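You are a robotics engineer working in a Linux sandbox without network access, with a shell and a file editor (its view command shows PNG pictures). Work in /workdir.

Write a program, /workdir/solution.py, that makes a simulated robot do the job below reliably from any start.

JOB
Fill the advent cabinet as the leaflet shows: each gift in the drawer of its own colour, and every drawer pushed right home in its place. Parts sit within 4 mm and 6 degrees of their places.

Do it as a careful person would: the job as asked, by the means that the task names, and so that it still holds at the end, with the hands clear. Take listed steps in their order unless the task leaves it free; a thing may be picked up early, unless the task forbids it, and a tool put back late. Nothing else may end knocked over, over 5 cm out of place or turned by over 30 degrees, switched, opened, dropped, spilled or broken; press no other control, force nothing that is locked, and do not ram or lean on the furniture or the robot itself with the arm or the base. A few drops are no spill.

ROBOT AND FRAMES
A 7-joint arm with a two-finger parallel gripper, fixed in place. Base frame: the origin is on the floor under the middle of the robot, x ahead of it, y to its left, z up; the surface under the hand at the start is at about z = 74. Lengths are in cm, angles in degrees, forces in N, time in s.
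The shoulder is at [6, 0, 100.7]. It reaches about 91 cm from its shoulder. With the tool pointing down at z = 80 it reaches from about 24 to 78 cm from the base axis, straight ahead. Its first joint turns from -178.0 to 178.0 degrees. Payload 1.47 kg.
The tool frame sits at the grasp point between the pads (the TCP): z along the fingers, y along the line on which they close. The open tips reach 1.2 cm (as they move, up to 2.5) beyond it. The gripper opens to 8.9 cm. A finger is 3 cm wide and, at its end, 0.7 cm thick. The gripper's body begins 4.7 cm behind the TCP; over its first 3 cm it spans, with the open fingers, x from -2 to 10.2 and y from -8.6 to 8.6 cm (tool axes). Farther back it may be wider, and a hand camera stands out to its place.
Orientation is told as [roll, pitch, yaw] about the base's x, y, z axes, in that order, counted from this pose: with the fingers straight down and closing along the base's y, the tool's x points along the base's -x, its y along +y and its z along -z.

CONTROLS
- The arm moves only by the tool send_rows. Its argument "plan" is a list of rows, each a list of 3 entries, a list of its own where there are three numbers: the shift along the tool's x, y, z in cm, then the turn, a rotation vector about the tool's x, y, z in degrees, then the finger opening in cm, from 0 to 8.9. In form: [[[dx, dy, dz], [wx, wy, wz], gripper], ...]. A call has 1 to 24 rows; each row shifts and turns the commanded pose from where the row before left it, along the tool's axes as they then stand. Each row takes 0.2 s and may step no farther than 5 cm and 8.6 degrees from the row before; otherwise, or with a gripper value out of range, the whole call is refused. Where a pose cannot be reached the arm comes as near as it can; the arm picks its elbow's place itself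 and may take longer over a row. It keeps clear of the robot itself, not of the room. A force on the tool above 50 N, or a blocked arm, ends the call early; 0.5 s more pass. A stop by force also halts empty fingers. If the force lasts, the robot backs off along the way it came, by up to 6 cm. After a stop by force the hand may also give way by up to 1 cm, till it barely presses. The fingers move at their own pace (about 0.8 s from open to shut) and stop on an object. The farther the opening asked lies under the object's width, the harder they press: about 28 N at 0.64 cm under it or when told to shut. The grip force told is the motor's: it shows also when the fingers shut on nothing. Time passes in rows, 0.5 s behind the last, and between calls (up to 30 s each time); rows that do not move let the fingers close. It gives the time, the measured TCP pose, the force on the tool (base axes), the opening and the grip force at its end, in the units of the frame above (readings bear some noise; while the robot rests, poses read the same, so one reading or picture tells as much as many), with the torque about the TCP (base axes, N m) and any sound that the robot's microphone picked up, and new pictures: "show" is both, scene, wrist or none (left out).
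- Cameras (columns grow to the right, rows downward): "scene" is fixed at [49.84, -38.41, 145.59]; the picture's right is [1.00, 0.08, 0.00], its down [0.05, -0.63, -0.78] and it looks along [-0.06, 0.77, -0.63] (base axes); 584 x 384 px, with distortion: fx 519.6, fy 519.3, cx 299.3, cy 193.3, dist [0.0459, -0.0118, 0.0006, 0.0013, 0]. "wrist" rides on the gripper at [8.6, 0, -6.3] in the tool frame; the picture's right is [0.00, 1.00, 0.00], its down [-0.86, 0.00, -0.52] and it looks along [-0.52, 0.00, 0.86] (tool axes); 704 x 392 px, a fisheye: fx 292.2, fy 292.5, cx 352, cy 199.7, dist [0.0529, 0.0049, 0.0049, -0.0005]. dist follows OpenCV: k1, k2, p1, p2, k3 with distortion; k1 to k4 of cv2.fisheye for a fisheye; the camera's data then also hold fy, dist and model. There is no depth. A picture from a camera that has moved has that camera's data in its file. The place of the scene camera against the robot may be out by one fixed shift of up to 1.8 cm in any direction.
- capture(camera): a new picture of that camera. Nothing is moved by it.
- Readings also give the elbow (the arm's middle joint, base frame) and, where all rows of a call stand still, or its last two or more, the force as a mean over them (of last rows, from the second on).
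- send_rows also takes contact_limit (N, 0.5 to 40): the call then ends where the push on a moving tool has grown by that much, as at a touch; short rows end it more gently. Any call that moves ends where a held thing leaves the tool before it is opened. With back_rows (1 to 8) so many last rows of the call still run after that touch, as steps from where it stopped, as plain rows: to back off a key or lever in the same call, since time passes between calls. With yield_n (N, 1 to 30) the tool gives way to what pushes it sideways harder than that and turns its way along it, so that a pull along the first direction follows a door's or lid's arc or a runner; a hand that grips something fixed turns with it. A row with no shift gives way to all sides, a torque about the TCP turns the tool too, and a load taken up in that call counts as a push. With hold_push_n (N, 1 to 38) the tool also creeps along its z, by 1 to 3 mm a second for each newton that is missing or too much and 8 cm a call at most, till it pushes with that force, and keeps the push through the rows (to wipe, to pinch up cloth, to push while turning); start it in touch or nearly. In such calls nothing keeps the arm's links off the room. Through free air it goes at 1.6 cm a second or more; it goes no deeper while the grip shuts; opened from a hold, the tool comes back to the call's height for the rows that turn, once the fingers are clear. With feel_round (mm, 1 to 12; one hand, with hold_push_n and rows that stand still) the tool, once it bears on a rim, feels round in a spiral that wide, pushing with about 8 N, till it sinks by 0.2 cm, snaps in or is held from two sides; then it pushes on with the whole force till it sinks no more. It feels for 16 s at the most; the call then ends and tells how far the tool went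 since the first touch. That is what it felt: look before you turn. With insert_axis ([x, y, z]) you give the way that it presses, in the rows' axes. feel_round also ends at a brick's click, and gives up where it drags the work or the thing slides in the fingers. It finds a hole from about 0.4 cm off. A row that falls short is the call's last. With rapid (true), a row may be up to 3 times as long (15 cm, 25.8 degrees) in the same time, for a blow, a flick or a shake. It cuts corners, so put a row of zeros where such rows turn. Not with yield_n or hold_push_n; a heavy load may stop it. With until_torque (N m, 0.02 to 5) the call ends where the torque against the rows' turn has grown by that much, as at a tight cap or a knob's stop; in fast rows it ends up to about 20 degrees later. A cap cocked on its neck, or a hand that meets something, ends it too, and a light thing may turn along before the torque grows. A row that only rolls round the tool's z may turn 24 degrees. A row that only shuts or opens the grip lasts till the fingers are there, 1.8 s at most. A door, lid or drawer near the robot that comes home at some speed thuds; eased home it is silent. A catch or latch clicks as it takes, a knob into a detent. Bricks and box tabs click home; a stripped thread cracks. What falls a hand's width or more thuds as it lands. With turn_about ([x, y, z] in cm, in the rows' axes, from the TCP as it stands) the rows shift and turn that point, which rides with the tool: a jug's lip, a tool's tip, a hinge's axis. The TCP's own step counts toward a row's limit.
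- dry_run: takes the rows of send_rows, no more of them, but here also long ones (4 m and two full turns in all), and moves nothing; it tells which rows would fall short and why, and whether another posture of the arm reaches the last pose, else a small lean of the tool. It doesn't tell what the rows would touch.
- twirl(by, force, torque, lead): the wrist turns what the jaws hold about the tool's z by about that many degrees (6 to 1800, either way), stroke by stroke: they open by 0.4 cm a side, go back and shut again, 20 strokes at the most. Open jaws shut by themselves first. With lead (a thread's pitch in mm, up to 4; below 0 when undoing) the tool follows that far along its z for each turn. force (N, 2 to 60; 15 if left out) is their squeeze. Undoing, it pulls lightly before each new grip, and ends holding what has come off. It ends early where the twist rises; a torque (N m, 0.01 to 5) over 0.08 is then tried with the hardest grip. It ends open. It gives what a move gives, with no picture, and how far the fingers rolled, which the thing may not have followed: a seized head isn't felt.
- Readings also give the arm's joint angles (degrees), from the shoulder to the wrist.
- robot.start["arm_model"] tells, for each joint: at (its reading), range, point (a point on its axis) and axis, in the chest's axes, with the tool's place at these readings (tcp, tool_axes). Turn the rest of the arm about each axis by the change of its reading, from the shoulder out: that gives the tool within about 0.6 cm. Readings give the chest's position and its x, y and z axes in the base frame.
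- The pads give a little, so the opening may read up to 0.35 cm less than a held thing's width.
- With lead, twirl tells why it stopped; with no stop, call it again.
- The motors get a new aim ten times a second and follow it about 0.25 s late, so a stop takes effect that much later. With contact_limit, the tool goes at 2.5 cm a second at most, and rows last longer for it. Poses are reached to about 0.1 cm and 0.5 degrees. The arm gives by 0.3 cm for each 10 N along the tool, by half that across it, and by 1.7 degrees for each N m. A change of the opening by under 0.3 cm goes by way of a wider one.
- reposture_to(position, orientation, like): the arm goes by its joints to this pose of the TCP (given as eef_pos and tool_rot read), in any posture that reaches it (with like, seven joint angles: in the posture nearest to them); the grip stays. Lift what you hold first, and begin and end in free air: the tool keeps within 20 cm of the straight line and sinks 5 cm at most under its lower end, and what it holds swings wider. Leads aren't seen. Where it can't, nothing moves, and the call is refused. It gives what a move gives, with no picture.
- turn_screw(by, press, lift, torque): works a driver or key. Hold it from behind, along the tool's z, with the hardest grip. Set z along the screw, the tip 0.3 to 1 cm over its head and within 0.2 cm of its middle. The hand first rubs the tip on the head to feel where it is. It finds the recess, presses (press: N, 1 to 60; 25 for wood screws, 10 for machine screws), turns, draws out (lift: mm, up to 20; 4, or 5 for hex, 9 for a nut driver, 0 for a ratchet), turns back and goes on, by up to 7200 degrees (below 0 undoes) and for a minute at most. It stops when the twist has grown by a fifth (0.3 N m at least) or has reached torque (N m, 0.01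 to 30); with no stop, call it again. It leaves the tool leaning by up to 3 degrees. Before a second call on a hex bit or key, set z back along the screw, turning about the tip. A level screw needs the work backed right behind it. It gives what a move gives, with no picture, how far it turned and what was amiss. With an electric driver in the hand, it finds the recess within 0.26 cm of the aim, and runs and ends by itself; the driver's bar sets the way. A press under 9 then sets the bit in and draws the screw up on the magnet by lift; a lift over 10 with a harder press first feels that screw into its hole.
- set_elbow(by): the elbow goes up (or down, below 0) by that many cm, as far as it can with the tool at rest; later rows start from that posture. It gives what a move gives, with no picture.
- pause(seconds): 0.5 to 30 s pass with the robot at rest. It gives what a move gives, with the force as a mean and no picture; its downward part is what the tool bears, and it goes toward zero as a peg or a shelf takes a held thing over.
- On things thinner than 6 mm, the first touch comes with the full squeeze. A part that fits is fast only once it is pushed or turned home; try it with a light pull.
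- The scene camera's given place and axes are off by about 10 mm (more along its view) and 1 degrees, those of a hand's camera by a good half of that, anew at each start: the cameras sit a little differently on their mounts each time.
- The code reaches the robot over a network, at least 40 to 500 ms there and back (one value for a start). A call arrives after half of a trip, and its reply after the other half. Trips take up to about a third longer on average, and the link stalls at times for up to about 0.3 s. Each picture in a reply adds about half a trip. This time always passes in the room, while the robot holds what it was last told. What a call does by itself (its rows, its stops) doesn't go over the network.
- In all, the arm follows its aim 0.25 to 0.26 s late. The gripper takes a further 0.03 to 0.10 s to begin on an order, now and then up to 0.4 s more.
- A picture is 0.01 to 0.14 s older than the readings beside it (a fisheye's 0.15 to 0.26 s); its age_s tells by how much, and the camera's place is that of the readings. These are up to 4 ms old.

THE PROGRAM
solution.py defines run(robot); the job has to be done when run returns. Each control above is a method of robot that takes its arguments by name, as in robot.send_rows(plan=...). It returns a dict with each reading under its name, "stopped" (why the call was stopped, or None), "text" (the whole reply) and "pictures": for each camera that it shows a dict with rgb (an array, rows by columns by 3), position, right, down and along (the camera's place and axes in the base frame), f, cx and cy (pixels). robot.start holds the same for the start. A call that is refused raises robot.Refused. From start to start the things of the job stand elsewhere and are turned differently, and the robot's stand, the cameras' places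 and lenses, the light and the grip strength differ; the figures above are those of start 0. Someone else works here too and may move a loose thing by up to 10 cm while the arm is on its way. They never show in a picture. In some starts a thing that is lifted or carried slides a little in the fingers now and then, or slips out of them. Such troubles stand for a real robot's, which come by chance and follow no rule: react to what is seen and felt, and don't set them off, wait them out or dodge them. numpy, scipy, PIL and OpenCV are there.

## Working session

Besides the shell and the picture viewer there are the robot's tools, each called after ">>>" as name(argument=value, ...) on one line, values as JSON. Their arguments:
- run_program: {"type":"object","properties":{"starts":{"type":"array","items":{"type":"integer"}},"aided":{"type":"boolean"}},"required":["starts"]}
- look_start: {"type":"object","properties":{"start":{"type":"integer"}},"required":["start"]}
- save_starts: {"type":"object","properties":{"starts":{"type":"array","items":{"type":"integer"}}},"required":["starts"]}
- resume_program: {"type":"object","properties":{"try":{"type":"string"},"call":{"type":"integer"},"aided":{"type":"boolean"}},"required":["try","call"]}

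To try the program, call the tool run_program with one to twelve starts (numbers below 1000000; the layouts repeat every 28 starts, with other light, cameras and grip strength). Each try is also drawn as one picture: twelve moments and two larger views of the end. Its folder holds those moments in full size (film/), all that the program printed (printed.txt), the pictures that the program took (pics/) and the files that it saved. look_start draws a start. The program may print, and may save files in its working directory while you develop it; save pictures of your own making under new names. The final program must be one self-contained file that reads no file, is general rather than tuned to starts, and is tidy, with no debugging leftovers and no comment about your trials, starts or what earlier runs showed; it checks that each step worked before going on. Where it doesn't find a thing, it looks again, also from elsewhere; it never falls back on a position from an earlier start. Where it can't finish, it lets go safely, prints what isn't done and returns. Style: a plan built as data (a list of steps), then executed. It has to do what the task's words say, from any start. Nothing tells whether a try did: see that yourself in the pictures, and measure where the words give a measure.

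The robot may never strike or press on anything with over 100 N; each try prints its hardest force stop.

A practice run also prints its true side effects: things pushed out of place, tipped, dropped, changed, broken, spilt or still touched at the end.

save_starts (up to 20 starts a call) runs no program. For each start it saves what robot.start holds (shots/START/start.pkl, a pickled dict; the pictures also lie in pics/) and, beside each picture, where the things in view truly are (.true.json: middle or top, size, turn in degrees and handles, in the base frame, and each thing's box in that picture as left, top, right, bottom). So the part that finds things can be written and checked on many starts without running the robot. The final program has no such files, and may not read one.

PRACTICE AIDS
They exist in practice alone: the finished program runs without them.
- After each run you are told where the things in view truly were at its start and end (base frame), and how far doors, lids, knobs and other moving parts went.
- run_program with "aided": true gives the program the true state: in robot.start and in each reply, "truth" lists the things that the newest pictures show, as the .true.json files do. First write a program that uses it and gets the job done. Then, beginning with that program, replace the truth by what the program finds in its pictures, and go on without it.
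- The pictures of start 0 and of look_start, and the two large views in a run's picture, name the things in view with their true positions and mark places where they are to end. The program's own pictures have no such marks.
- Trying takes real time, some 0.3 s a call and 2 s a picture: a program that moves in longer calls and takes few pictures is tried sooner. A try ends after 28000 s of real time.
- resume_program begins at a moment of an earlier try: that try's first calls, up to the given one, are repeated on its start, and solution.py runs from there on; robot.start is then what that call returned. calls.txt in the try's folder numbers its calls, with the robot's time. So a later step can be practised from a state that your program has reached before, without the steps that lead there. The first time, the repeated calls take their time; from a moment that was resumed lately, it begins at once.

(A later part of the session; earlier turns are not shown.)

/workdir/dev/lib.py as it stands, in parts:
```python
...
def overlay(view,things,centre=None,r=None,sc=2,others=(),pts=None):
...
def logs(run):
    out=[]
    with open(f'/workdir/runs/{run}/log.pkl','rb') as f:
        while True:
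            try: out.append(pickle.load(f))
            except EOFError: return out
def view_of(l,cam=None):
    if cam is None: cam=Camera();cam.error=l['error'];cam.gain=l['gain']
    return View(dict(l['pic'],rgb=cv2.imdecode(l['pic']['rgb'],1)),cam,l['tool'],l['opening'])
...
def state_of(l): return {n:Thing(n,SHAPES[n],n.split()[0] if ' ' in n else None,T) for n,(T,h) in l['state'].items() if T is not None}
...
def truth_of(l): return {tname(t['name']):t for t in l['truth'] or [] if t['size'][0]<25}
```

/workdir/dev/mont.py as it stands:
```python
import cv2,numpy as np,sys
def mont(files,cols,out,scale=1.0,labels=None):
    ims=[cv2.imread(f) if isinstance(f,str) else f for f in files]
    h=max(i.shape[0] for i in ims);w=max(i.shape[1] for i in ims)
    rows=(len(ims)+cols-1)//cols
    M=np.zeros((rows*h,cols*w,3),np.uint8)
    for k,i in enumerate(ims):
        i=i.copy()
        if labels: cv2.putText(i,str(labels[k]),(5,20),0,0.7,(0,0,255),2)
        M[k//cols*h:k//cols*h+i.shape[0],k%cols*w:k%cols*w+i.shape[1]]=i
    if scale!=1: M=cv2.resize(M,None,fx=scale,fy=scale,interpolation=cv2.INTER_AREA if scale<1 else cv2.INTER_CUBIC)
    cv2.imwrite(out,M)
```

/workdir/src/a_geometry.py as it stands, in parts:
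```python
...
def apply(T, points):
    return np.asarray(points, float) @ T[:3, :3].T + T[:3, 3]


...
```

```bash
cd /workdir && cat src/h_job.py exp/debug.py dev/lib.py dev/build.py
```

```text
# ---------------------------------------------------------------- handling things

# Where the hand looks over the table from: radius, bearing, height, pitch and spin.
LOOKOUTS = [(43, 50, 103, 38, 0), (47, 88, 103, 31, 0), (67, 80, 106, 22, 0), (70, 54, 106, 20, 0),
            (68, 26, 106, 24, 0), (46, 10, 103, 35, 0), (46, 55, 103, 25, -100)]
FURTHER_LOOKOUTS = [(42, -25, 103, 25, 0), (66, -5, 106, 25, 0), (40, 30, 104, 0, 0), (40, 75, 104, 0, 0),
                    (64, 100, 106, 25, 0), (44, 120, 103, 25, 0)]

# Sideways and upward shifts tried, one after the other, where a drawer meets the rim of its cell.
NUDGES = [(0, 0), (0, 0.12), (0, -0.12), (0.15, 0), (-0.15, 0), (0, 0.25), (0, -0.22)]


class Setback(Exception):
    """Something didn't go as planned; the hand is free to move, and the step can be tried again."""


class Handler:
    """Looks for things, picks them up and puts them down."""

    def __init__(self, robot):
        self.arm, self.kinematics = Arm(robot), Kinematics(robot.start)
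        self.world = World(self.arm)
        self.planner = Planner(self.kinematics, self.world)
        self.load = self.grip = None

    # ---- moving

    def move(self, poses, pace=4.0, **options):
        """Follow the poses. Gives False if something stopped the arm; a lost load is a setback."""
        arrived = self.arm.follow(poses, pace, **options)
        if self.load and self.arm.opening < 0.5 * self.grip.width or (
                self.load and not arrived and "left" in (self.arm.reading["stopped"] or "").split()):
            lost, self.load = self.load, None
            lost.put(None)
            raise Setback(f"the {lost.name} slipped out of the fingers")
        return arrived

    def travel(self, goal, opening=None):
        """Go to a pose by a free way; empty fingers take the opening on the way."""
        opening = self.grip.width if self.load else opening
        legs = self.planner.route(goal, max(opening, self.arm.opening), self.load)
        if legs is None:
            raise Setback("there is no free way")
        self.arm.grip = self.arm.grip if self.load else opening
        for leg in legs:
            if max(apart(self.arm.pose, leg[-1])) > 0.3 and not self.move(leg):
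                raise Setback("the arm was stopped on its way")

    def feel_down(self, T, limit=4.0):
        """Come down to a pose, the last of it slowly. Gives how far over it something stopped the hand."""
        self.move(line(self.arm.pose, shifted(T, Z * 0.9), 0.5) + line(shifted(T, Z * 0.9), T, 0.16), contact_limit=limit)
        return self.arm.pose[2, 3] - T[2, 3]

    # ---- looking

    def look(self):
        """Take a picture; whatever it shows to be gone is searched in it, and is a setback if not found."""
        view = self.world.picture()
        missing = self.world.missing()
        self.world.review(view)
        for thing in [t for t in self.world.missing() if t not in missing]:
            if not self.world.find(thing, [view]):
                raise Setback(f"the {thing.name} is no longer where it was")
        return view

    def look_from(self, radius, bearing, z, pitch, spin):
        self.travel(pose(self.kinematics.cartesian(radius, bearing, z), hand(bearing + spin, pitch)), WIDE_OPEN)
        return self.world.picture()

    def survey(self):
        """Look over the whole table, learn the camera's place and find all things."""
        world = self.world
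        views = [self.look_from(*lookout) for lookout in LOOKOUTS]
        if not world.find(world.board, views):
            views += [self.look_from(*lookout) for lookout in FURTHER_LOOKOUTS]
            if not world.find(world.board, views):
                raise Setback("the board isn't to be seen")
        world.calibrate([world.board], views, [10, 7, 4, 3])
        for thing in world.missing():
            world.find(thing, views)
        level = [d for d in world.drawers.values() if d.pose is not None and self.planner.is_flat(d)]
        world.calibrate([world.board, *level], views, [4, 3, 3])
        if world.cabinet.pose is not None:
            fit([world.cabinet], views, world.known(), [4, 3, 3])
        self.search()

    def search(self):
        """Look for what is missing: first from over the hand's place, then from all round."""
        radius, bearing = self.kinematics.polar(self.arm.pose[:3, 3])
        around = sorted(LOOKOUTS, key=lambda at: abs(at[1] - bearing) + abs(at[0] - radius))
        views = []
        for lookout in [(np.clip(radius - 4, 42, 66), bearing, 100, 25, 0), *around, *FURTHER_LOOKOUTS]:
            if not self.world.missing():
                break
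            views.append(self.look_from(*lookout))
            self.world.review(views[-1])
            for thing in self.world.missing():
                if thing.colour or len(views) > 2:
                    self.world.find(thing, views)

    def inspect(self, thing):
        """Look closely at the thing under the hand; at one that may lean, from two sides."""
        views = [self.look()]
        if thing is self.world.cabinet:
            self.world.follow_cabinet(views[0])
        else:
            if thing.tilt > 1 or abs(board_margin(self.world.board, thing.place)) < thing.shape.high[1] + 0.3:
                here = self.arm.pose
                for by in ((0, 5, 0), (0, -5, 0), (-4, 0, 0)):
                    aside = shifted(here @ pose(by), Z * 2)
                    if self.planner.route(aside, self.arm.opening):
                        self.travel(aside, self.arm.grip)
                        views.append(self.look())
                        break
            if not self.world.find(thing, views):
                thing.put(None)
        if thing.pose is None:
            raise Setback(f"the {thing.name} is no longer where it was")
        return views[0]

    # ---- gripping

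    def reach_for(self, thing, choose):
        """Bring the hand over a thing and look at it, till the move that choose() gives can start from there."""
        move = choose()
        for _ in range(4):
            if move is None:
                break
            self.travel(above(thing.pose @ move.grip.pose), move.grip.opening)
            place = thing.place
            view = self.inspect(thing)
            move = choose()
            if move and np.linalg.norm(thing.place - place) < 1.5:
                return move, view
        raise Setback(f"the {thing.name} can't be gripped as it lies")

    def pick(self, thing, grip):
        T = thing.pose @ grip.pose
        distance, angle = apart(self.arm.pose, above(T))
        if distance > 1 or angle > 6 or abs(grip.opening - self.arm.grip) > 0.05:
            self.travel(above(T), grip.opening)
        else:
            self.move([above(T)])
        if self.feel_down(T) > 0.35:
            self.move([above(T)], 2)
            raise Setback(f"the fingers met something on their way to the {thing.name}")
        self.arm.settle(T, 0.12)
        self.arm.set_grip(0)
        if not -0.35 < self.arm.opening - grip.width < 0.3 or self.arm.opening < 0.15:
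            self.arm.set_grip(max(grip.opening, self.arm.opening + 0.6))
            self.move([above(T)], 2)
            raise Setback(f"the fingers didn't close squarely on the {thing.name}")
        # The pads centre the thing and square it up; along them it stays where it was.
        offset = inverse(self.arm.pose) @ thing.pose
        square = inverse(grip.pose)
        offset[1, 3], offset[:3, :3] = square[1, 3], align(offset[:3, :3] @ grip.pose[:3, 1], Y) @ offset[:3, :3]
        thing.put(self.arm.pose @ offset, self.arm)
        self.load, self.grip = thing, grip
        self.move([shifted(self.arm.pose, Z), above(self.arm.pose)], 1.5)

    def let_go(self, opening, holder=None):
        thing, T = self.load, self.load.pose
        self.arm.set_grip(opening)
        thing.put(T, holder)
        self.load = None

    def set_down(self, target):
        """Carry the load to a pose on the board and leave it there."""
        thing, planner = self.load, self.planner
        T = target @ inverse(thing.offset)
        self.travel(above(T))
        self.look()
        obstacles = planner.obstacles([thing])
        if planner.touched([thing.at(target)], obstacles, 0.3) or not planner.is_clear(T, self.grip.opening, obstacles, 0.1):
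            raise Setback(f"the spot for the {thing.name} is no longer free")
        self.feel_down(T, 9.0 if thing is self.world.cabinet else 3.0)
        self.let_go(self.grip.opening)
        thing.put(target)
        self.move([above(T)], 2)

    def relocate(self, part, keep_clear=(), patience=2):
        """Move a part to a handier spot; whatever keeps the hand from it goes first."""
        if self.planner.relocation(part, keep_clear) is None and patience:
            things, hands = self.planner.in_the_way(part)
            for other in things:
                if other is self.world.cabinet:
                    self.move_cabinet([*hands, part])
                elif other.colour and other.holder is None:
                    self.relocate(other, [*keep_clear, *hands], patience - 1)
        move, _ = self.reach_for(part, lambda: self.planner.relocation(part, keep_clear))
        self.pick(part, move.grip)
        self.set_down(move.target)

    def make_ready(self, part):
        for _ in range(4):
            if part.pose is None:
                raise Setback(f"the {part.name} isn't to be seen")
            if self.planner.is_ready(part, self.planner.obstacles([part])):
                return
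            self.relocate(part)
        raise Setback(f"the {part.name} won't stand where it can be used")

    def move_cabinet(self, keep_clear=()):
        """Lift the cabinet by its gable and stand it on the board, facing the robot."""
        cabinet = self.world.cabinet
        move, crowd = self.planner.cabinet_move(keep_clear)
        if move is None:
            raise Setback("there is no spot for the cabinet")
        room = Thing("room", Shape([box(both(14), (-3, 12), (0, 12))], 2.0), T=move.target)
        for part in crowd:
            self.relocate(part, [room], 1)
        self.reach_for(cabinet, lambda: move)
        self.pick(cabinet, move.grip)
        self.set_down(move.target)
        self.world.follow_cabinet(self.look())

    def regroup(self):
        """After a setback: find what is missing, and put down what is held."""
        self.search()
        if self.load:
            def anywhere(*_):
                return True

            if self.load is self.world.cabinet:
                move, _ = self.planner.cabinet_move()
            else:
                grip = self.grip._replace(pose=inverse(self.load.offset))
                ups = sorted((*np.eye(3), *-np.eye(3)), key=lambda axis: -axis @ self.load.pose[2, :3])
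                move = (self.planner.move_to_spot(self.load, ups[0], self.planner.is_ready, held_by=grip)
                        or self.planner.move_to_spot(self.load, ups[0], anywhere, held_by=grip))
            if move:
                self.set_down(move.target)

    def withdraw(self):
        """Let go of anything still held, on whatever lies below, and lift the hand clear."""
        if self.load:
            self.load.put(self.load.pose, self.arm)
            self.arm.follow([shifted(self.arm.pose, Z * (TABLE_Z - self.load.bottom))], 0.4, contact_limit=8)
            self.let_go(self.arm.opening + 1)
            self.arm.follow([above(self.arm.pose)], 2)
        try:
            self.look_from(*LOOKOUTS[0])
        except Setback:
            self.arm.follow([shifted(self.arm.pose, Z * 15)], 1, contact_limit=8)


# ---------------------------------------------------------------- the steps of the job

class Job(Handler):
    """Each step has an action, and a test of whether it is done."""

    def __init__(self, robot):
        super().__init__(robot)
        self.homes = {colour: cell(column, row) for colour, _, column, row in LEAFLET_STEPS}
        self.checked = False

    def is_surveyed(self):
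        return self.world.board.pose is not None and self.world.cabinet.pose is not None

    def cabinet_stands(self):
        return self.world.cabinet.pose is not None and self.planner.is_workable(self.world.cabinet.pose)

    def is_packed(self, colour):
        return self.world.gifts[colour].is_packed

    def is_slid_in(self, colour):
        return self.world.drawers[colour].holder is self.world.cabinet

    def standing_out(self, colour):
        return self.homes[colour][1, 3] - self.world.drawers[colour].offset[1, 3]

    def is_home(self, colour):
        return self.is_slid_in(colour) and self.standing_out(colour) < 0.22

    def is_checked(self):
        return self.checked

    def grip_choice(self, part, grips):
        """Gives a function that picks the best usable one of the grips."""
        return lambda: next((Move(g, None) for g in self.planner.usable_grips(part, grips) if self.planner.is_flat(part)), None)

    def pack(self, colour):
        """Put a gift into the middle of its drawer."""
        world, drawer, gift = self.world, self.world.drawers[colour], self.world.gifts[colour]
        self.make_ready(drawer)
        self.make_ready(gift)
        move, _ = self.reach_for(gift, self.grip_choice(gift, top_grips(gift)))
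        self.pick(gift, move.grip)
        drops = [Grip(T, move.grip.width, move.grip.width + 0.9) for T in drop_poses()]
        drop, _ = self.reach_for(drawer, self.grip_choice(drawer, drops))
        slid, turned = world.follow_load(gift, _)
        if abs(gift.offset[0, 3]) > 0.45 or abs(slid[2]) > 0.5 or abs(turned) > 15:
            raise Setback(f"the {gift.name} has slid in the fingers")
        T = drawer.pose @ drop.grip.pose @ pose(-X * gift.offset[0, 3])
        self.move([above(T), shifted(T, Z * 3)], 2)
        self.arm.settle(shifted(T, Z * 3), 0.08)
        if self.feel_down(T, 3.0) > 0.4:
            self.move([above(T)], 2)
            raise Setback(f"the {gift.name} met the rim of its drawer")
        self.arm.settle(T, 0.08)
        self.let_go(self.arm.opening + 0.5)
        gift.put(drawer.pose @ standing(gift.shape, (0, 0), np.eye(3), DRAWER_WALL - DRAWER_SIZE[2] / 2), drawer)
        self.move([shifted(T, Z), above(T)], 1.5)

    def slide_in(self, colour):
        """Take a filled drawer by its front and slide it well into its cell."""
        world, planner, drawer, home = self.world, self.planner, self.world.drawers[colour], self.homes[colour]
        grip = front_grips()[0]
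        lane = planner.lane(world.cabinet.pose, home)
        sweep = [planner.hand_at(T, 5.8) for T in lane] + [drawer.at(T @ inverse(grip.pose)) for T in lane[:4]]
        for part in planner.touched(sweep, [t for t in world.loose() if t is not drawer], 0.6):
            self.relocate(part, sweep)
        self.make_ready(drawer)
        self.reach_for(drawer, self.grip_choice(drawer, [grip]))
        self.pick(drawer, grip)
        self.travel(lane[1])
        for nudge in NUDGES:
            if self.try_cell(drawer, home @ pose((nudge[0], 0, nudge[1]))):
                break
        else:
            raise Setback(f"the {drawer.name} won't go into its cell")
        depth = (inverse(world.cabinet.pose @ home) @ drawer.pose)[1, 3]
        self.let_go(self.arm.opening + 0.8, world.cabinet)
        drawer.offset = home @ pose(Y * depth)
        self.move([world.cabinet.pose @ home @ push_pose(1 - depth)], 1.5)

    def try_cell(self, drawer, home):
        """Take aim and slide the held drawer in. Gives False, with the hand back, if it meets the cell's rim."""
        world, start = self.world, self.arm.pose
        view = self.look()
        world.follow_cabinet(view)
        if world.cabinet.pose is None:
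            raise Setback("the cabinet is no longer where it was")
        gripped = drawer.offset
        slid, turned = world.follow_load(drawer, view)
        if np.linalg.norm(slid) > 0.6 or abs(turned) > 10:
            raise Setback(f"the {drawer.name} has slid in the fingers")
        if np.linalg.norm(slid) < 0.25 and abs(turned) < 3:
            drawer.offset = gripped

        def at(distance):
            return world.cabinet.pose @ home @ before_cell(distance) @ inverse(drawer.offset)

        def distance():
            return (inverse(drawer.pose) @ world.cabinet.pose @ home @ before_cell(0))[1, 3]

        self.move([at(1.5), at(0.5)], 0.7)
        self.arm.settle(at(0.5))
        self.move([at(-0.6)], 0.14, contact_limit=3)
        if distance() > -0.35:
            self.move([at(1), start], 1)
            return False
        for _ in range(4):
            if self.move([at(-SLIDE_IN)], 0.25, contact_limit=3.5) or distance() < 0.4 - SLIDE_IN:
                break
        if distance() > -2:
            self.move([at(1), start], 0.5)
            return False
        return True

    def push_home(self, colour):
        """Ease a drawer home with the fingertips on both sides of its knob, and see that it is."""
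        world, drawer = self.world, self.world.drawers[colour]

        def at(short):
            return world.cabinet.pose @ self.homes[colour] @ push_pose(short)

        ready = at(self.standing_out(colour) + 1)
        if apart(self.arm.pose, ready)[0] > 1:
            self.travel(at(7), 2.1)
        self.arm.set_grip(2.1)
        self.move([ready], 1)
        self.arm.settle(ready, 0.12)
        self.move([at(0.6)], 0.35, contact_limit=5)
        self.move([at(-0.2)], 0.08, contact_limit=2.5)
        drawer.offset = self.homes[colour]
        self.move([at(2), at(7)], 2)
        self.see_drawers([colour])

    def see_drawers(self, colours):
        view = self.look()
        self.world.follow_cabinet(view)
        if self.world.cabinet.pose is None:
            raise Setback("the cabinet is no longer where it was")
        for drawer in [self.world.drawers[c] for c in colours]:
            if not self.world.follow_drawer(drawer, view):
                drawer.put(None)
                raise Setback(f"the {drawer.name} isn't in its cell")

    def check(self):
        """Look at the cabinet's front once more, half by half."""
        for columns in ((0, 1), (2, 3)):
            self.travel(self.world.cabinet.pose @ cell(np.mean(columns), 1) @ push_pose(9), WIDE_OPEN)
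            self.see_drawers([c for c, _, column, _ in LEAFLET_STEPS if column in columns and self.is_slid_in(c)])
        self.checked = True


# ---------------------------------------------------------------- the plan

Step = namedtuple("Step", "text action test arguments needs")
TRIES = 8


def make_plan():
    """The steps in the leaflet's order. A step can begin once the steps that it needs are done."""
    survey = Step("find the things", Job.survey, Job.is_surveyed, (), ())
    cabinet = Step("stand the cabinet on the board", Job.move_cabinet, Job.cabinet_stands, (), (survey,))
    plan = [survey, cabinet]
    for colour, _, _, _ in LEAFLET_STEPS:
        pack = Step(f"put the {colour} gift into its drawer", Job.pack, Job.is_packed, (colour,), (survey,))
        slide = Step(f"slide the {colour} drawer into its cell", Job.slide_in, Job.is_slid_in, (colour,), (cabinet, pack))
        plan += [pack, slide, Step(f"push the {colour} drawer home", Job.push_home, Job.is_home, (colour,), (cabinet, slide))]
    return plan + [Step("check the cabinet", Job.check, Job.is_checked, (), (cabinet,))]


def run(robot):
    job, plan, tries = Job(robot), make_plan(), Counter()

    def is_done(step):
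        return step.test(job, *step.arguments)

    def next_step():
        """The first step that is open; one that a later mishap has undone comes up again."""
        return next((s for s in plan if tries[s] < TRIES and all(map(is_done, s.needs)) and not is_done(s)), None)

    upset = False
    while step := next_step():
        tries[step] += 1
        try:
            if upset:
                job.regroup()
                upset = False
            else:
                print(step.text)
                step.action(job, *step.arguments)
        except (Setback, robot.Refused) as setback:
            print(f"  {setback}")
            upset = True
    job.withdraw()
    undone = [step.text for step in plan if not is_done(step)]
    print("Not done: " + "; ".join(undone) if undone else "The cabinet is filled.")

import pickle, time, sys, traceback, builtins
np.set_printoptions(precision=2,suppress=True,linewidth=200)
_LOG=[];_T0=time.time();_J=[None]
def _wrap(cls,name,after):
    f=getattr(cls,name)
    def g(self,*a,**k):
        r=f(self,*a,**k);after(self,r,*a,**k);return r
    setattr(cls,name,g)
def _state(w): return {t.name:(None if t.pose is None else t.pose.copy(),getattr(t.holder,'name','arm') if t.holder else None) for t in w.things}
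def _pic(w,v):
    r=w.arm.reading;p=dict(r['pictures']['wrist']);p['rgb']=cv2.imencode('.png',p['rgb'])[1]
    fr=[f.name for f in traceback.extract_stack()[-7:-2] if f.name!='g']
    _LOG.append(dict(tag='>'.join(fr[-3:]),pic=p,tool=w.arm.pose,opening=r['opening'],truth=r.get('truth'),state=_state(w),error=w.camera.error.copy(),gain=w.camera.gain,t=r['t']))
    with open('log.pkl','ab') as f: pickle.dump(_LOG.pop(),f)
    _N[0]+=1
_N=[-1];_C=[0]
_wrap(World,'picture',_pic)
def D(*a): print(f'    [{_N[0]} c{_C[0]}]',*a)
def _note(arm,r,reading):
    _C[0]+=reading is not arm.robot.start
    odd=[k for k in reading if k.startswith('out of') or 'sound' in k or 'heard' in k]
    q=np.array(reading['joint angles'])
    if reading['stopped'] or odd or abs(q[2])>35 or q[5]<5: D('t%.0f'%reading['t'],(reading['stopped'] or '')[:110],[(k[:12],str(reading[k])[:80]) for k in odd],'F',np.array(reading['wrist_force']),'q',q.round())
_wrap(Arm,'note',_note)
def _find(w,r,t,views):
    if len(views)<5 and r and t.colour:
        o=w.besides(t);c=overlap(t,views,o)
        if c[0]<0.8 or t.tilt>1: D('find',t.name,t.place,'tilt %.0f'%t.tilt,np.array(c))
    elif not r: D('NOT FOUND',t.name,len(views))
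_wrap(World,'find',_find)
_wrap(World,'follow_load',lambda w,r,l,v:D('load',l.name,r[0],'%.1f'%r[1]))
_fc=World.follow_cabinet
def _follow(w,v):
    b=w.cabinet.pose;_fc(w,v)
    if w.cabinet.pose is not None:
        d=inverse(b)@w.cabinet.pose;D('cab',d[:2,3],'%.2f'%heading(d[:3,0]),'sup %.2f'%edge_support(w.cabinet,[v],w.known(),tolerance=2))
World.follow_cabinet=_follow
_wrap(World,'follow_drawer',lambda w,r,d,v:D('home',d.name,r,'%.2f'%(d.offset[1,3]-cell(0,0)[1,3]),'%.2f'%overlap(d,[v],w.besides(d))[0]))
_wrap(Handler,'pick',lambda h,r,t,g:D('picked',t.name,'op',h.arm.opening,'of %.2f'%g.width,h.kinematics.parameters(t.pose@g.pose).round()))
_wrap(Handler,'set_down',lambda h,r,T:D('set down',T[:3,3]))
_wrap(Job,'try_cell',lambda h,r,d,home:D('cell',r,np.array(h.arm.reading['wrist_force'])@h.world.cabinet.pose[:3,:3],'q',np.round(h.arm.reading['joint angles'])))
_wrap(Handler,'survey',lambda h,r:D('cam',h.world.camera.error[:3,3],rotvec(h.world.camera.error[:3,:3]),'missing',[t.name for t in h.world.missing()],'odd',[(t.name,round(t.tilt)) for t in h.world.known() if t.tilt>1]))
_run=run
def run(robot):
    _run(robot);D('real %.0f cpu %.0f'%(time.time()-_T0,time.process_time()))
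import glob,pickle,sys,time
exec(''.join(open(f).read() for f in sorted(glob.glob('/workdir/src/*.py'),key=lambda f:f.replace('_','!'))))
from mont import mont
R0=np.diag([-1.,1.,-1.])
def toolof(r): return pose(r['eef_pos'],Rotation.from_euler('xyz',r['tool_rot'],degrees=True).as_matrix()@R0)
SS=[0,1,3,4,5,6,7,8,9,10,11,12]
def load(i):
    d=pickle.load(open(f'/workdir/runs/007_start{i}/log.pkl','rb'));cam=Camera()
    V=[View(l['pic'],cam,toolof(l),8.9) for l in d['log']]
    return cam,V,d['truth'],[l['tag'] for l in d['log']]
def load2(run='005'):
    L=pickle.load(open(f'/workdir/runs/{run}_start2/log.pkl','rb'));cam=Camera()
    return cam,[View(l['pictures']['wrist'],cam,toolof(l),l['opening']) for l in L],{t['name']:t for l in L for t in l['truth']}
def true_thing(t):
    n=t['name'];R=turn(Z,t['yaw']);c=np.array(t['centre'])
    if 'drawer' in n: return Thing(n,DRAWER,n.split()[0],pose(c+R@Y*KNOB_LENGTH/2,R))
    if n=='advent cabinet': return Thing(n,CABINET,None,pose(c+R@[0,-3.8,-8.55],R))
    if 'board' in n: return Thing(n,BOARD,None,pose([c[0],c[1],74],R))
    for k,s in dict(reel=REEL,pot=POT,cube=CUBE,parcel=PARCEL).items():
        if k in n: return Thing(n,s,n.split()[0],pose(c,R))
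def overlay(view,things,centre=None,r=None,sc=2,others=(),pts=None):
    im=np.clip(view.rgb[:,:,::-1]*255,0,255).astype(np.uint8);im[(view.clear<0.5)]//=2
    x0=y0=0
    if centre is not None:
        u=view.project(np.array(centre,float));rx,ry=r if isinstance(r,tuple) else (r,r);x0,y0=int(u[0]-rx),int(u[1]-ry)
        im=cv2.warpAffine(im,np.array([[1.,0,-x0],[0,1,-y0]]),(2*rx,2*ry))
    im=cv2.resize(im,None,fx=sc,fy=sc,interpolation=cv2.INTER_CUBIC)
    def dot(P,col):
        for u in view.project(P): cv2.circle(im,(int((u[0]-x0+.5)*sc),int((u[1]-y0+.5)*sc)),1,col,-1)
    for t in things:
        for painted in (True,False):
            if (t.shape.edge_painted==painted).any(): dot(visible_edges(t,view,[o for o in others if o.name!=t.name],painted)[0],(255,255,255) if painted else (255,0,0))
    if pts is not None: dot(pts,(0,0,255))
    return im
np.set_printoptions(precision=2,suppress=True,linewidth=160)
def logs(run):
    out=[]
    with open(f'/workdir/runs/{run}/log.pkl','rb') as f:
        while True:
            try: out.append(pickle.load(f))
            except EOFError: return out
def view_of(l,cam=None):
    if cam is None: cam=Camera();cam.error=l['error'];cam.gain=l['gain']
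    return View(dict(l['pic'],rgb=cv2.imdecode(l['pic']['rgb'],1)),cam,l['tool'],l['opening'])
SHAPES={'board':BOARD,'cabinet':CABINET,'leaflet':LEAFLET,**{f'{c} drawer':DRAWER for c,*_ in LEAFLET_STEPS},**{f'{c} gift':s for c,s,*_ in LEAFLET_STEPS}}
def state_of(l): return {n:Thing(n,SHAPES[n],n.split()[0] if ' ' in n else None,T) for n,(T,h) in l['state'].items() if T is not None}
def tname(n): return 'cabinet' if 'cabinet' in n else n if 'drawer' in n else n.split()[0]+' gift'
def truth_of(l): return {tname(t['name']):t for t in l['truth'] or [] if t['size'][0]<25}
import glob,sys
s=''.join(open(f).read() for f in sorted(glob.glob('/workdir/src/*.py'),key=lambda f:f.replace('_','!')))
for f in sys.argv[1:]: s+='\n'+open(f).read()
open('/workdir/solution.py','w').write(s.rstrip('\n')+'\n')
```

```bash
cd /workdir && ls runs/009_start2 runs/009_start2/film | head -40; grep -v '\] t[0-9]*  \[\] F' runs/009_start2/printed.txt | cut -c1-200 | uniq | head -190
```

```text
runs/009_start2:
calls.txt
film
film.png
log.pkl
pics
printed.txt
solution.py

runs/009_start2/film:
00_0s.png
01_71s.png
02_122s.png
03_199s.png
04_313s.png
05_432s.png
06_665s.png
07_870s.png
08_1079s.png
09_1334s.png
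10_1557s.png
11_1873s.png
find the things
    [6 c20] NOT FOUND pink gift 7
    [6 c20] NOT FOUND orange gift 7
    [7 c23] NOT FOUND yellow gift 1
    [7 c23] NOT FOUND pink gift 1
    [7 c23] NOT FOUND orange gift 1
    [8 c26] find yellow gift [30.25 44.37 75.9 ] tilt 0 [ 0.48 -0.23  2.  ]
    [8 c26] NOT FOUND pink gift 2
    [8 c26] NOT FOUND orange gift 2
    [9 c28] NOT FOUND pink gift 3
    [9 c28] NOT FOUND orange gift 3
    [10 c32] NOT FOUND pink gift 4
    [10 c32] NOT FOUND orange gift 4
    [11 c35] NOT FOUND pink gift 5
    [11 c35] NOT FOUND orange gift 5
    [12 c38] NOT FOUND pink gift 6
    [12 c38] NOT FOUND orange gift 6
    [13 c43] NOT FOUND pink gift 7
    [13 c43] NOT FOUND orange gift 7
    [14 c46] NOT FOUND pink gift 8
    [14 c46] NOT FOUND orange gift 8
    [15 c49] NOT FOUND pink gift 9
    [15 c49] NOT FOUND orange gift 9
    [16 c53] NOT FOUND pink gift 10
    [16 c53] NOT FOUND orange gift 10
    [17 c56] NOT FOUND pink gift 11
    [17 c56] NOT FOUND orange gift 11
    [18 c58] NOT FOUND pink gift 12
    [18 c58] NOT FOUND orange gift 12
    [19 c62] NOT FOUND pink gift 13
    [19 c62] NOT FOUND orange gift 13
    [20 c65] NOT FOUND pink gift 14
    [20 c65] NOT FOUND orange gift 14
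    [20 c65] cam [ 0.74 -0.24  1.18] [-0.06  0.01  0.45] missing ['pink gift', 'orange gift'] odd [('yellow drawer', 15)]
stand the cabinet on the board
  there is no spot for the cabinet
    [21 c68] find pink gift [15.54 38.72 75.25] tilt 83 [ 0.79 -0.25  1.  ]
    [21 c68] find orange gift [39.61 34.6  75.8 ] tilt 0 [0.53 0.   1.  ]
stand the cabinet on the board
  there is no spot for the cabinet
stand the cabinet on the board
  there is no spot for the cabinet
stand the cabinet on the board
  there is no spot for the cabinet
put the red gift into its drawer
    [22 c77] picked red gift op 2.6 of 2.63 [44. 70. 86.  0.  0.  2.]
    [23 c81] load red gift [ 0.   -0.    0.05] -6.2
put the green gift into its drawer
    [24 c92] NOT FOUND pink gift 1
  the pink gift is no longer where it was
    [25 c96] NOT FOUND pink gift 1
    [26 c99] NOT FOUND pink gift 2
    [26 c99] NOT FOUND orange gift 2
    [27 c101] NOT FOUND pink gift 3
    [27 c101] NOT FOUND orange gift 3
    [28 c104] NOT FOUND pink gift 4
    [28 c104] NOT FOUND orange gift 4
    [29 c108] NOT FOUND pink gift 5
    [29 c108] NOT FOUND orange gift 5
    [30 c111] NOT FOUND pink gift 6
    [30 c111] NOT FOUND orange gift 6
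    [31 c114] NOT FOUND pink gift 7
    [31 c114] NOT FOUND orange gift 7
    [32 c118] NOT FOUND pink gift 8
    [32 c118] NOT FOUND orange gift 8
    [33 c122] NOT FOUND pink gift 9
    [33 c122] NOT FOUND orange gift 9
    [34 c126] NOT FOUND pink gift 10
    [34 c126] NOT FOUND orange gift 10
    [35 c129] NOT FOUND pink gift 11
    [35 c129] NOT FOUND orange gift 11
    [36 c131] NOT FOUND pink gift 12
    [36 c131] NOT FOUND orange gift 12
    [37 c135] NOT FOUND pink gift 13
    [37 c135] NOT FOUND orange gift 13
    [38 c138] NOT FOUND pink gift 14
    [38 c138] NOT FOUND orange gift 14
put the green gift into its drawer
    [39 c141] find green drawer [37.82 24.88 76.7 ] tilt 0 [ 0.79 -0.35  1.  ]
    [39 c143] t395 stopped in row 13: the force on the tool changed by as much as was asked; the commanded pose now lies on the r [] F [-0.8  0.6  1.8] q [-42.  28.  79. 140. -42.  43. 113.]
  the fingers met something on their way to the green drawer
    [40 c148] NOT FOUND pink gift 1
    [40 c148] NOT FOUND orange gift 1
    [41 c151] NOT FOUND pink gift 2
    [41 c151] NOT FOUND orange gift 2
    [42 c154] NOT FOUND pink gift 3
    [42 c154] NOT FOUND orange gift 3
    [43 c157] NOT FOUND pink gift 4
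    [43 c157] NOT FOUND orange gift 4
    [44 c161] NOT FOUND pink gift 5
    [44 c161] NOT FOUND orange gift 5
    [45 c164] NOT FOUND pink gift 6
    [45 c164] NOT FOUND orange gift 6
    [46 c167] NOT FOUND pink gift 7
    [46 c167] NOT FOUND orange gift 7
    [47 c170] NOT FOUND pink gift 8
    [47 c170] NOT FOUND orange gift 8
    [48 c174] NOT FOUND pink gift 9
    [48 c174] NOT FOUND orange gift 9
    [49 c178] NOT FOUND pink gift 10
    [49 c178] NOT FOUND orange gift 10
    [50 c181] NOT FOUND pink gift 11
    [50 c181] NOT FOUND orange gift 11
    [51 c184] NOT FOUND pink gift 12
    [51 c184] NOT FOUND orange gift 12
    [52 c188] NOT FOUND pink gift 13
    [52 c188] NOT FOUND orange gift 13
    [53 c191] NOT FOUND pink gift 14
    [53 c191] NOT FOUND orange gift 14
put the green gift into its drawer
  there is no spot for the cabinet
    [54 c194] find pink gift [15.41 38.89 74.9 ] tilt 0 [ 0.78 -0.27  1.  ]
    [54 c194] find orange gift [39.61 34.6  75.8 ] tilt 0 [0.56 0.   1.  ]
put the green gift into its drawer
  there is no spot for the cabinet
put the yellow gift into its drawer
    [56 c201] find yellow drawer [60.2  25.42 76.66] tilt 13 [0.89 0.43 2.  ]
    [56 c207] picked yellow drawer op 4.8 of 4.80 [ 60.  25.  86.   9.  -4. -23.]
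    [57 c211] t573 stopped in row 19: the force on the tool changed by as much as was asked; the commanded pose now lies on the r [] F [ 0.5  0.  -0.2] q [-13.  39.  50. 108. -40.  60. 169.]
    [57 c213] set down [51.03 24.37 76.7 ]
    [58 c222] picked yellow gift op 2.45 of 2.50 [ 50.  61.  86.   0.  -0. -95.]
    [59 c226] load yellow gift [-0.61 -0.    0.56] -15.5
  the yellow gift has slid in the fingers
    [60 c229] NOT FOUND pink gift 1
  the pink gift is no longer where it was
    [61 c232] NOT FOUND pink gift 1
    [62 c236] NOT FOUND pink gift 2
    [63 c239] NOT FOUND pink gift 3
    [64 c243] NOT FOUND pink gift 4
    [65 c246] NOT FOUND pink gift 5
    [66 c250] NOT FOUND pink gift 6
    [67 c253] NOT FOUND pink gift 7
    [68 c257] NOT FOUND pink gift 8
    [69 c261] NOT FOUND pink gift 9
    [70 c265] NOT FOUND pink gift 10
    [71 c268] NOT FOUND pink gift 11
    [72 c270] NOT FOUND pink gift 12
    [73 c273] NOT FOUND pink gift 13
    [75 c281] t742 stopped in row 19: the force on the tool changed by as much as was asked; the commanded pose now lies on the r [] F [ 0.7 -0.2  0.3] q [-70. -33. 137. 115.  12.  51. 117.]
    [75 c283] set down [26.88 43.99 75.9 ]
put the yellow gift into its drawer
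    [76 c290] picked yellow drawer op 4.82 of 4.80 [51. 28. 86.  0.  0. 40.]
    [77 c293] t771 stopped in row 19: the force on the tool changed by as much as was asked; the commanded pose now lies on the r [] F [0.  0.1 0.9] q [-122.  -26.  150.  119.   21.   40.  -54.]
    [77 c295] set down [51.03 24.37 76.7 ]
    [78 c303] picked yellow gift op 2.44 of 2.52 [48. 64. 86.  0.  0. 18.]
    [79 c306] load yellow gift [-0.34 -0.    0.37] -10.6
put the blue gift into its drawer
    [80 c321] find blue gift [35.14 32.26 75.8 ] tilt 0 [0.76 0.   1.  ]
    [80 c326] picked blue gift op 2.19 of 2.20 [ 44.  48.  86.  -0.   0. -27.]
    [82 c332] load blue gift [ 0.  0. -0.] -0.0
put the pink gift into its drawer
    [83 c347] t874 stopped in row 6: the held thing left the tool; the commanded pose is now the measured one [] F [-0.6 -0.2  0.3] q [-96.   2. 120. 138.  -2.  43. -64.]
  the pink drawer slipped out of the fingers
    [84 c351] find pink drawer [43.33 17.27 76.98] tilt 52 [0.9 0.1 1. ]
put the pink gift into its drawer
    [86 c364] picked pink drawer op 4.8 of 4.80 [41. 25. 86. -0. -0. 63.]
    [87 c367] t925 stopped in row 19: the force on the tool changed by as much as was asked; the commanded pose now lies on the r [] F [0.3 0.4 0.3] q [-50. -47. 109. 122.  56.  56. 102.]
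    [87 c369] set down [26.51 42.81 76.7 ]
    [89 c375] find pink gift [15.08 38.79 74.93] tilt 32 [ 0.64 -0.33  1.4 ]
    [89 c382] picked pink gift op 2.43 of 2.40 [ 40.  77.  84. -18. -24. 151.]
    [90 c389] set down [25.3  49.68 75.8 ]
    [91 c400] picked pink gift op 2.39 of 2.40 [ 54.  68.  85.  -0.   0. 131.]
    [92 c405] load pink gift [-0.12  0.    0.04] 3.1
put the teal gift into its drawer
  the teal gift can't be gripped as it lies
put the teal gift into its drawer
    [95 c425] picked red drawer op 5.59 of 5.60 [62. 72. 86.  0.  0. 62.]
    [96 c432] set down [31.72 31.5  76.7 ]
    [97 c441] picked teal drawer op 4.78 of 4.80 [ 67.  79.  86.  -0.   0. -34.]
    [98 c446] t1102 stopped in row 19: the force on the tool changed by as much as was asked; the commanded pose now lies on the r [] F [1.1 0.5 0.4] q [ 41.  21.  -2. 123.   1.  37.  -1.]
    [98 c448] set down [44.43 30.98 76.7 ]
  the teal gift can't be gripped as it lies
put the teal gift into its drawer
    [101 c463] picked teal drawer op 4.78 of 4.80 [49. 39. 86. -0. -0.  1.]
    [102 c468] t1159 stopped in row 19: the force on the tool changed by as much as was asked; the commanded pose now lies on the r [] F [-0.4 -0.1  0. ] q [ 66.  41.  16.  90. -13.  50. -32.]
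    [102 c470] set down [17.88 60.61 76.7 ]
  the teal gift can't be gripped as it lies
put the teal gift into its drawer
  the teal gift can't be gripped as it lies
put the orange gift into its drawer
    [103 c474] find orange gift [39.9  34.77 76.  ] tilt 90 [0.67 0.   1.  ]
    [103 c480] picked orange gift op 2.5 of 2.50 [49. 46. 85. -0.  0. 95.]
    [104 c483] t1208 stopped in row 19: the force on the tool changed by as much as was asked; the commanded pose now lies on the r [] F [ 0.3 -0.1  0.1] q [ 49.  20.  -7. 124.   5.  35.  76.]
    [104 c485] set down [41.83 33.13 76.  ]
    [106 c489] find orange gift [41.87 32.94 75.8 ] tilt 0 [0.69 0.   2.  ]
    [106 c494] picked orange gift op 2.53 of 2.50 [ 49.  43.  85.   0.  -0. -80.]
    [107 c500] set down [41.83 33.13 75.8 ]
    [108 c503] find orange gift [41.83 32.98 75.8 ] tilt 0 [0.73 0.   1.  ]
    [108 c508] picked orange gift op 2.22 of 2.20 [ 49.  43.  86.  -0.   0. -50.]
    [109 c512] load orange gift [-1.13 -0.    0.63] 9.9
```

View /workdir/start0/pics/000_scene.png

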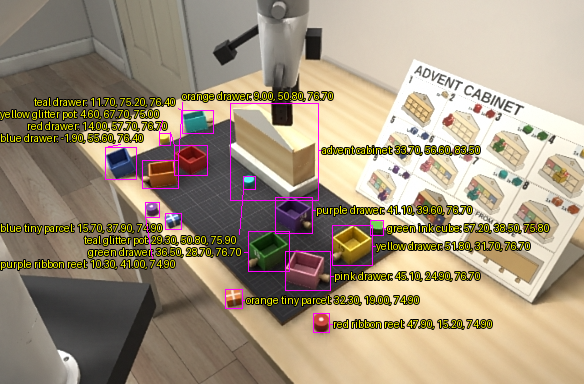

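```bash
cd /workdir/dev && cat mont.py samples.py plotc.py t2.py && cat > t5.py <<'E'
from lib import *
L=logs('009_start2')
ims=[]
for i,n in [(22,'red gift'),(58,'yellow gift'),(80,'blue gift'),(89,'pink gift'),(91,'pink gift'),(103,'orange gift'),(108,'orange gift'),(39,'green drawer')]:
    l=L[i];v=view_of(l);t=truth_of(l).get(n)
    c=t['centre'] if t else state_of(l)[n].place
    ims.append(overlay(v,[],c,48,3))
for i in [23,59,79,82,92,109]:
    l=L[i];v=view_of(l)
    ims.append(overlay(v,[],apply(l['tool'],(0,0,2.5)),48,3))
while len(ims)%5: ims.append(ims[0]*0)
cv2.imwrite('t.png',np.vstack([np.hstack(ims[i:i+5]) for i in range(0,len(ims),5)]))
print(L[22]['truth'][:2])
E
python t5.py
```

```text
import cv2,numpy as np,sys
def mont(files,cols,out,scale=1.0,labels=None):
    ims=[cv2.imread(f) if isinstance(f,str) else f for f in files]
    h=max(i.shape[0] for i in ims);w=max(i.shape[1] for i in ims)
    rows=(len(ims)+cols-1)//cols
    M=np.zeros((rows*h,cols*w,3),np.uint8)
    for k,i in enumerate(ims):
        i=i.copy()
        if labels: cv2.putText(i,str(labels[k]),(5,20),0,0.7,(0,0,255),2)
        M[k//cols*h:k//cols*h+i.shape[0],k%cols*w:k%cols*w+i.shape[1]]=i
    if scale!=1: M=cv2.resize(M,None,fx=scale,fy=scale,interpolation=cv2.INTER_AREA if scale<1 else cv2.INTER_CUBIC)
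    cv2.imwrite(out,M)
from lib import *
rng=np.random.default_rng(0);S=[]
def add(V,T,key,board):
    th=[true_thing(t) for t in T.values() if t['size'][0]<25];flat=[x for x,t in zip(th,[t for t in T.values() if t['size'][0]<25]) if t['tilt']<1 or x.shape is CABINET]
    for v in V:
        raw=cv2.GaussianBlur(v.rgb/v.camera.gain.astype(np.float32),(0,0),.7)
        for x in flat:
            if np.linalg.norm(x.place-v.eye)>55:continue
            c=apply(x.pose,(x.shape.low+x.shape.high)/2)
            pts=c+x.shape.radius*DISC@align(Z,unit(c-v.eye)).T;back=inverse(x.pose)
            ok=np.ones(len(pts),bool)
            for d in ((0,0,0),(.3,0,0),(-.3,0,0),(0,.3,0),(0,-.3,0)):
                e=x.shape.entries(apply(back,v.eye),apply(back,pts+d));f=e.argmin(0)
                ok&=np.isfinite(e.min(0))&(np.array([s.painted for s in x.shape.solids])[f] if x.colour else (f!=0)&(f!=2))
            px=v.project(pts);ok&=(lookup(v.clear,px)>.9)&~hidden(v.eye,v.eye+(pts-v.eye)*1.02,[o for o in th if o is not x])
            if x.shape is PARCEL:
                P=apply(back,v.eye+(pts-v.eye)*np.nan_to_num(x.shape.entries(apply(back,v.eye),apply(back,pts)).min(0),posinf=1)[:,None]);ok&=(np.abs(P[:,:2])>.42).all(1)
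            if ok.any():S.append((key,x.colour or 'wood','gift' if x.shape not in(DRAWER,CABINET) else 'big',lookup(raw,px[ok]),v.camera.gain))
        pts=apply(board.pose,np.c_[rng.uniform(-40,45,400),rng.uniform(-19,19,400),np.full(400,.5)]);px=v.project(pts);m=board_margin(board,pts)
        ok=lookup(v.clear_of([o.at(shifted(o.pose,d)) for o in th for d in (X,-X,Y,-Y)]),px)>.9
        for lab,sel in (('dark',m>1.5),('wood',(m<-1.5)&(m>-3.5))):
            if (ok&sel).any():S.append((key,lab,'table',lookup(raw,px[ok&sel]),v.camera.gain))
for i in SS:
    cam,V,T,tags=load(i)
    D=[true_thing(t) for n,t in T.items() if 'drawer' in n and t['tilt']==0];fit(D,V[:6],[],[12,8,5,3],[FLAT]*len(D),cam)
    for v in V:v.mask_fingers()
    b=Thing('board',BOARD);s,b.pose=best_fit(b,likely_poses(BOARD,V[:6],[],74,range(0,180,3),1),V[:6],[],FLAT);add(V,T,i,b)
L=logs('009_start2');cam=Camera();cam.error=L[30]['error'];cam.gain=L[30]['gain']
for l in L[:23]:add([view_of(l,cam)],{t['name']:t for t in l['truth']},2,state_of(L[30])['board'])
pickle.dump(S,open('samples.pkl','wb'))
from lib import *
S=pickle.load(open('samples.pkl','rb'))
col=dict(red=(0,0,255),orange=(0,140,255),yellow=(0,255,255),green=(0,255,0),teal=(255,255,0),blue=(255,80,0),purple=(255,0,160),pink=(220,160,255),wood=(90,130,160),dark=(128,128,128))
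ims=[np.zeros((330,1400,3),np.uint8) for _ in range(3)]
for key,lab,kind,px,g in S[::-1]:
    h=cv2.cvtColor((px*g).astype(np.float32)[None],cv2.COLOR_RGB2HSV)[0]
    for (H,s,v),r in list(zip(h,px))[::3]:
        k=2 if r.max()>.97 else 1 if v>.4 else 0
        if v>.1:ims[k][int(329-s*329),int(((H+110)%360)*3.88)]=col[lab]
for im in ims:
    for H in range(0,360,20):cv2.putText(im,str(H),(int(((H+110)%360)*3.88),12),0,.4,(255,255,255))
    for s in range(1,10):cv2.putText(im,'.%d'%s,(0,int(329-s*33)+4),0,.4,(255,255,255))
mont([cv2.dilate(i,np.ones((2,2))) for i in ims],1,'t.png')
print({k:g.round(2).tolist() for k,_,_,_,g in S})
from lib import *
def pool(i):
    cam,V,T,tags=load(i);close=V[6:];V=V[:6];t0=time.time();out=[]
    b=Thing('board',BOARD);s,b.pose=best_fit(b,likely_poses(BOARD,V,[],74,range(0,180,3),1),V,[],FLAT)
    fit([b],V,[],[10,7,4,3],[FLAT],cam)
    for v in V:v.mask_fingers()
    c=Thing('cab',CABINET);P=likely_poses(CABINET,V,[],BOARD_Z,range(0,360,3),2);P+=[p@pose((0,7.6,0),turn(Z,180)) for p in P]
    sc,c.pose=best_fit(c,P,V,[],ANY_WAY)
    l=Thing('leaflet',LEAFLET);face=heading(b.place)-90
    sl,l.pose=best_fit(l,likely_poses(LEAFLET,V,[c],74,face+np.arange(-60,61,3),3),V,[c],FLAT)
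    tc=true_thing(T['advent cabinet'])
    print(i,'cab %.2f'%sc,c.place-tc.place,'leaf %.2f'%sl,l.place[:2],round(heading(l.pose[:3,0])),'t %.1f'%(time.time()-t0))
    O=[c,l];t0=time.time()
    for kind in (0,1):
      for col,g,_,_ in LEAFLET_STEPS:
        p=Thing(col+(' gift' if kind else ' drawer'),g if kind else DRAWER,col)
        xy,fill=find_blob(p,V,O)
        near=sorted(V,key=lambda v:np.linalg.norm(v.eye-[*xy,76])+1e3*(overlap(p.at(pose((*xy,76))),[v],O)[2]<.7))[:4]
        sc,p.pose=find_rest(p,xy,near,O,b)
        if p.pose is None: print('   none',p.name,xy,fill);continue
        if not kind:p.pose=face_knob(p,near,O)
        O.append(p)
        t=[t for n,t in T.items() if n.startswith(col) and ('drawer' in n)!=kind]
        if t:
            t=t[0];tt=true_thing(t);e=np.linalg.norm((p.place-tt.place)[:2]);per={DRAWER:360,CUBE:90,PARCEL:180}.get(p.shape,1e-3)
            ey=(heading(p.pose[:3,0])-t['yaw']+per/2)%per-per/2
            if e>.35 or abs(ey)>6 or abs(p.tilt-t['tilt'])>5 or sc<.75 or fill<.35: print('   %s fill %.2f sc %.2f err %.2f dz %.2f yaw %.0f tilt %.0f/%d'%(t['name'],fill,sc,e,p.place[2]-tt.place[2],ey,p.tilt,t['tilt']))
    print('   t %.1f'%(time.time()-t0))
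for i in eval(sys.argv[1]):pool(i)
[{'name': 'advent cabinet', 'centre': [40.6, 50.5, 83.5], 'size': [23.4, 7.9, 17.1], 'yaw': -45.0, 'tilt': 0, 'foot_top_z': [74.9, 92.0]}, {'name': 'red drawer', 'centre': [24.5, 59.1, 76.7], 'size': [4.8, 7.4, 3.6], 'yaw': -45.0, 'tilt': 0, 'foot_top_z': [74.9, 78.5]}]
```

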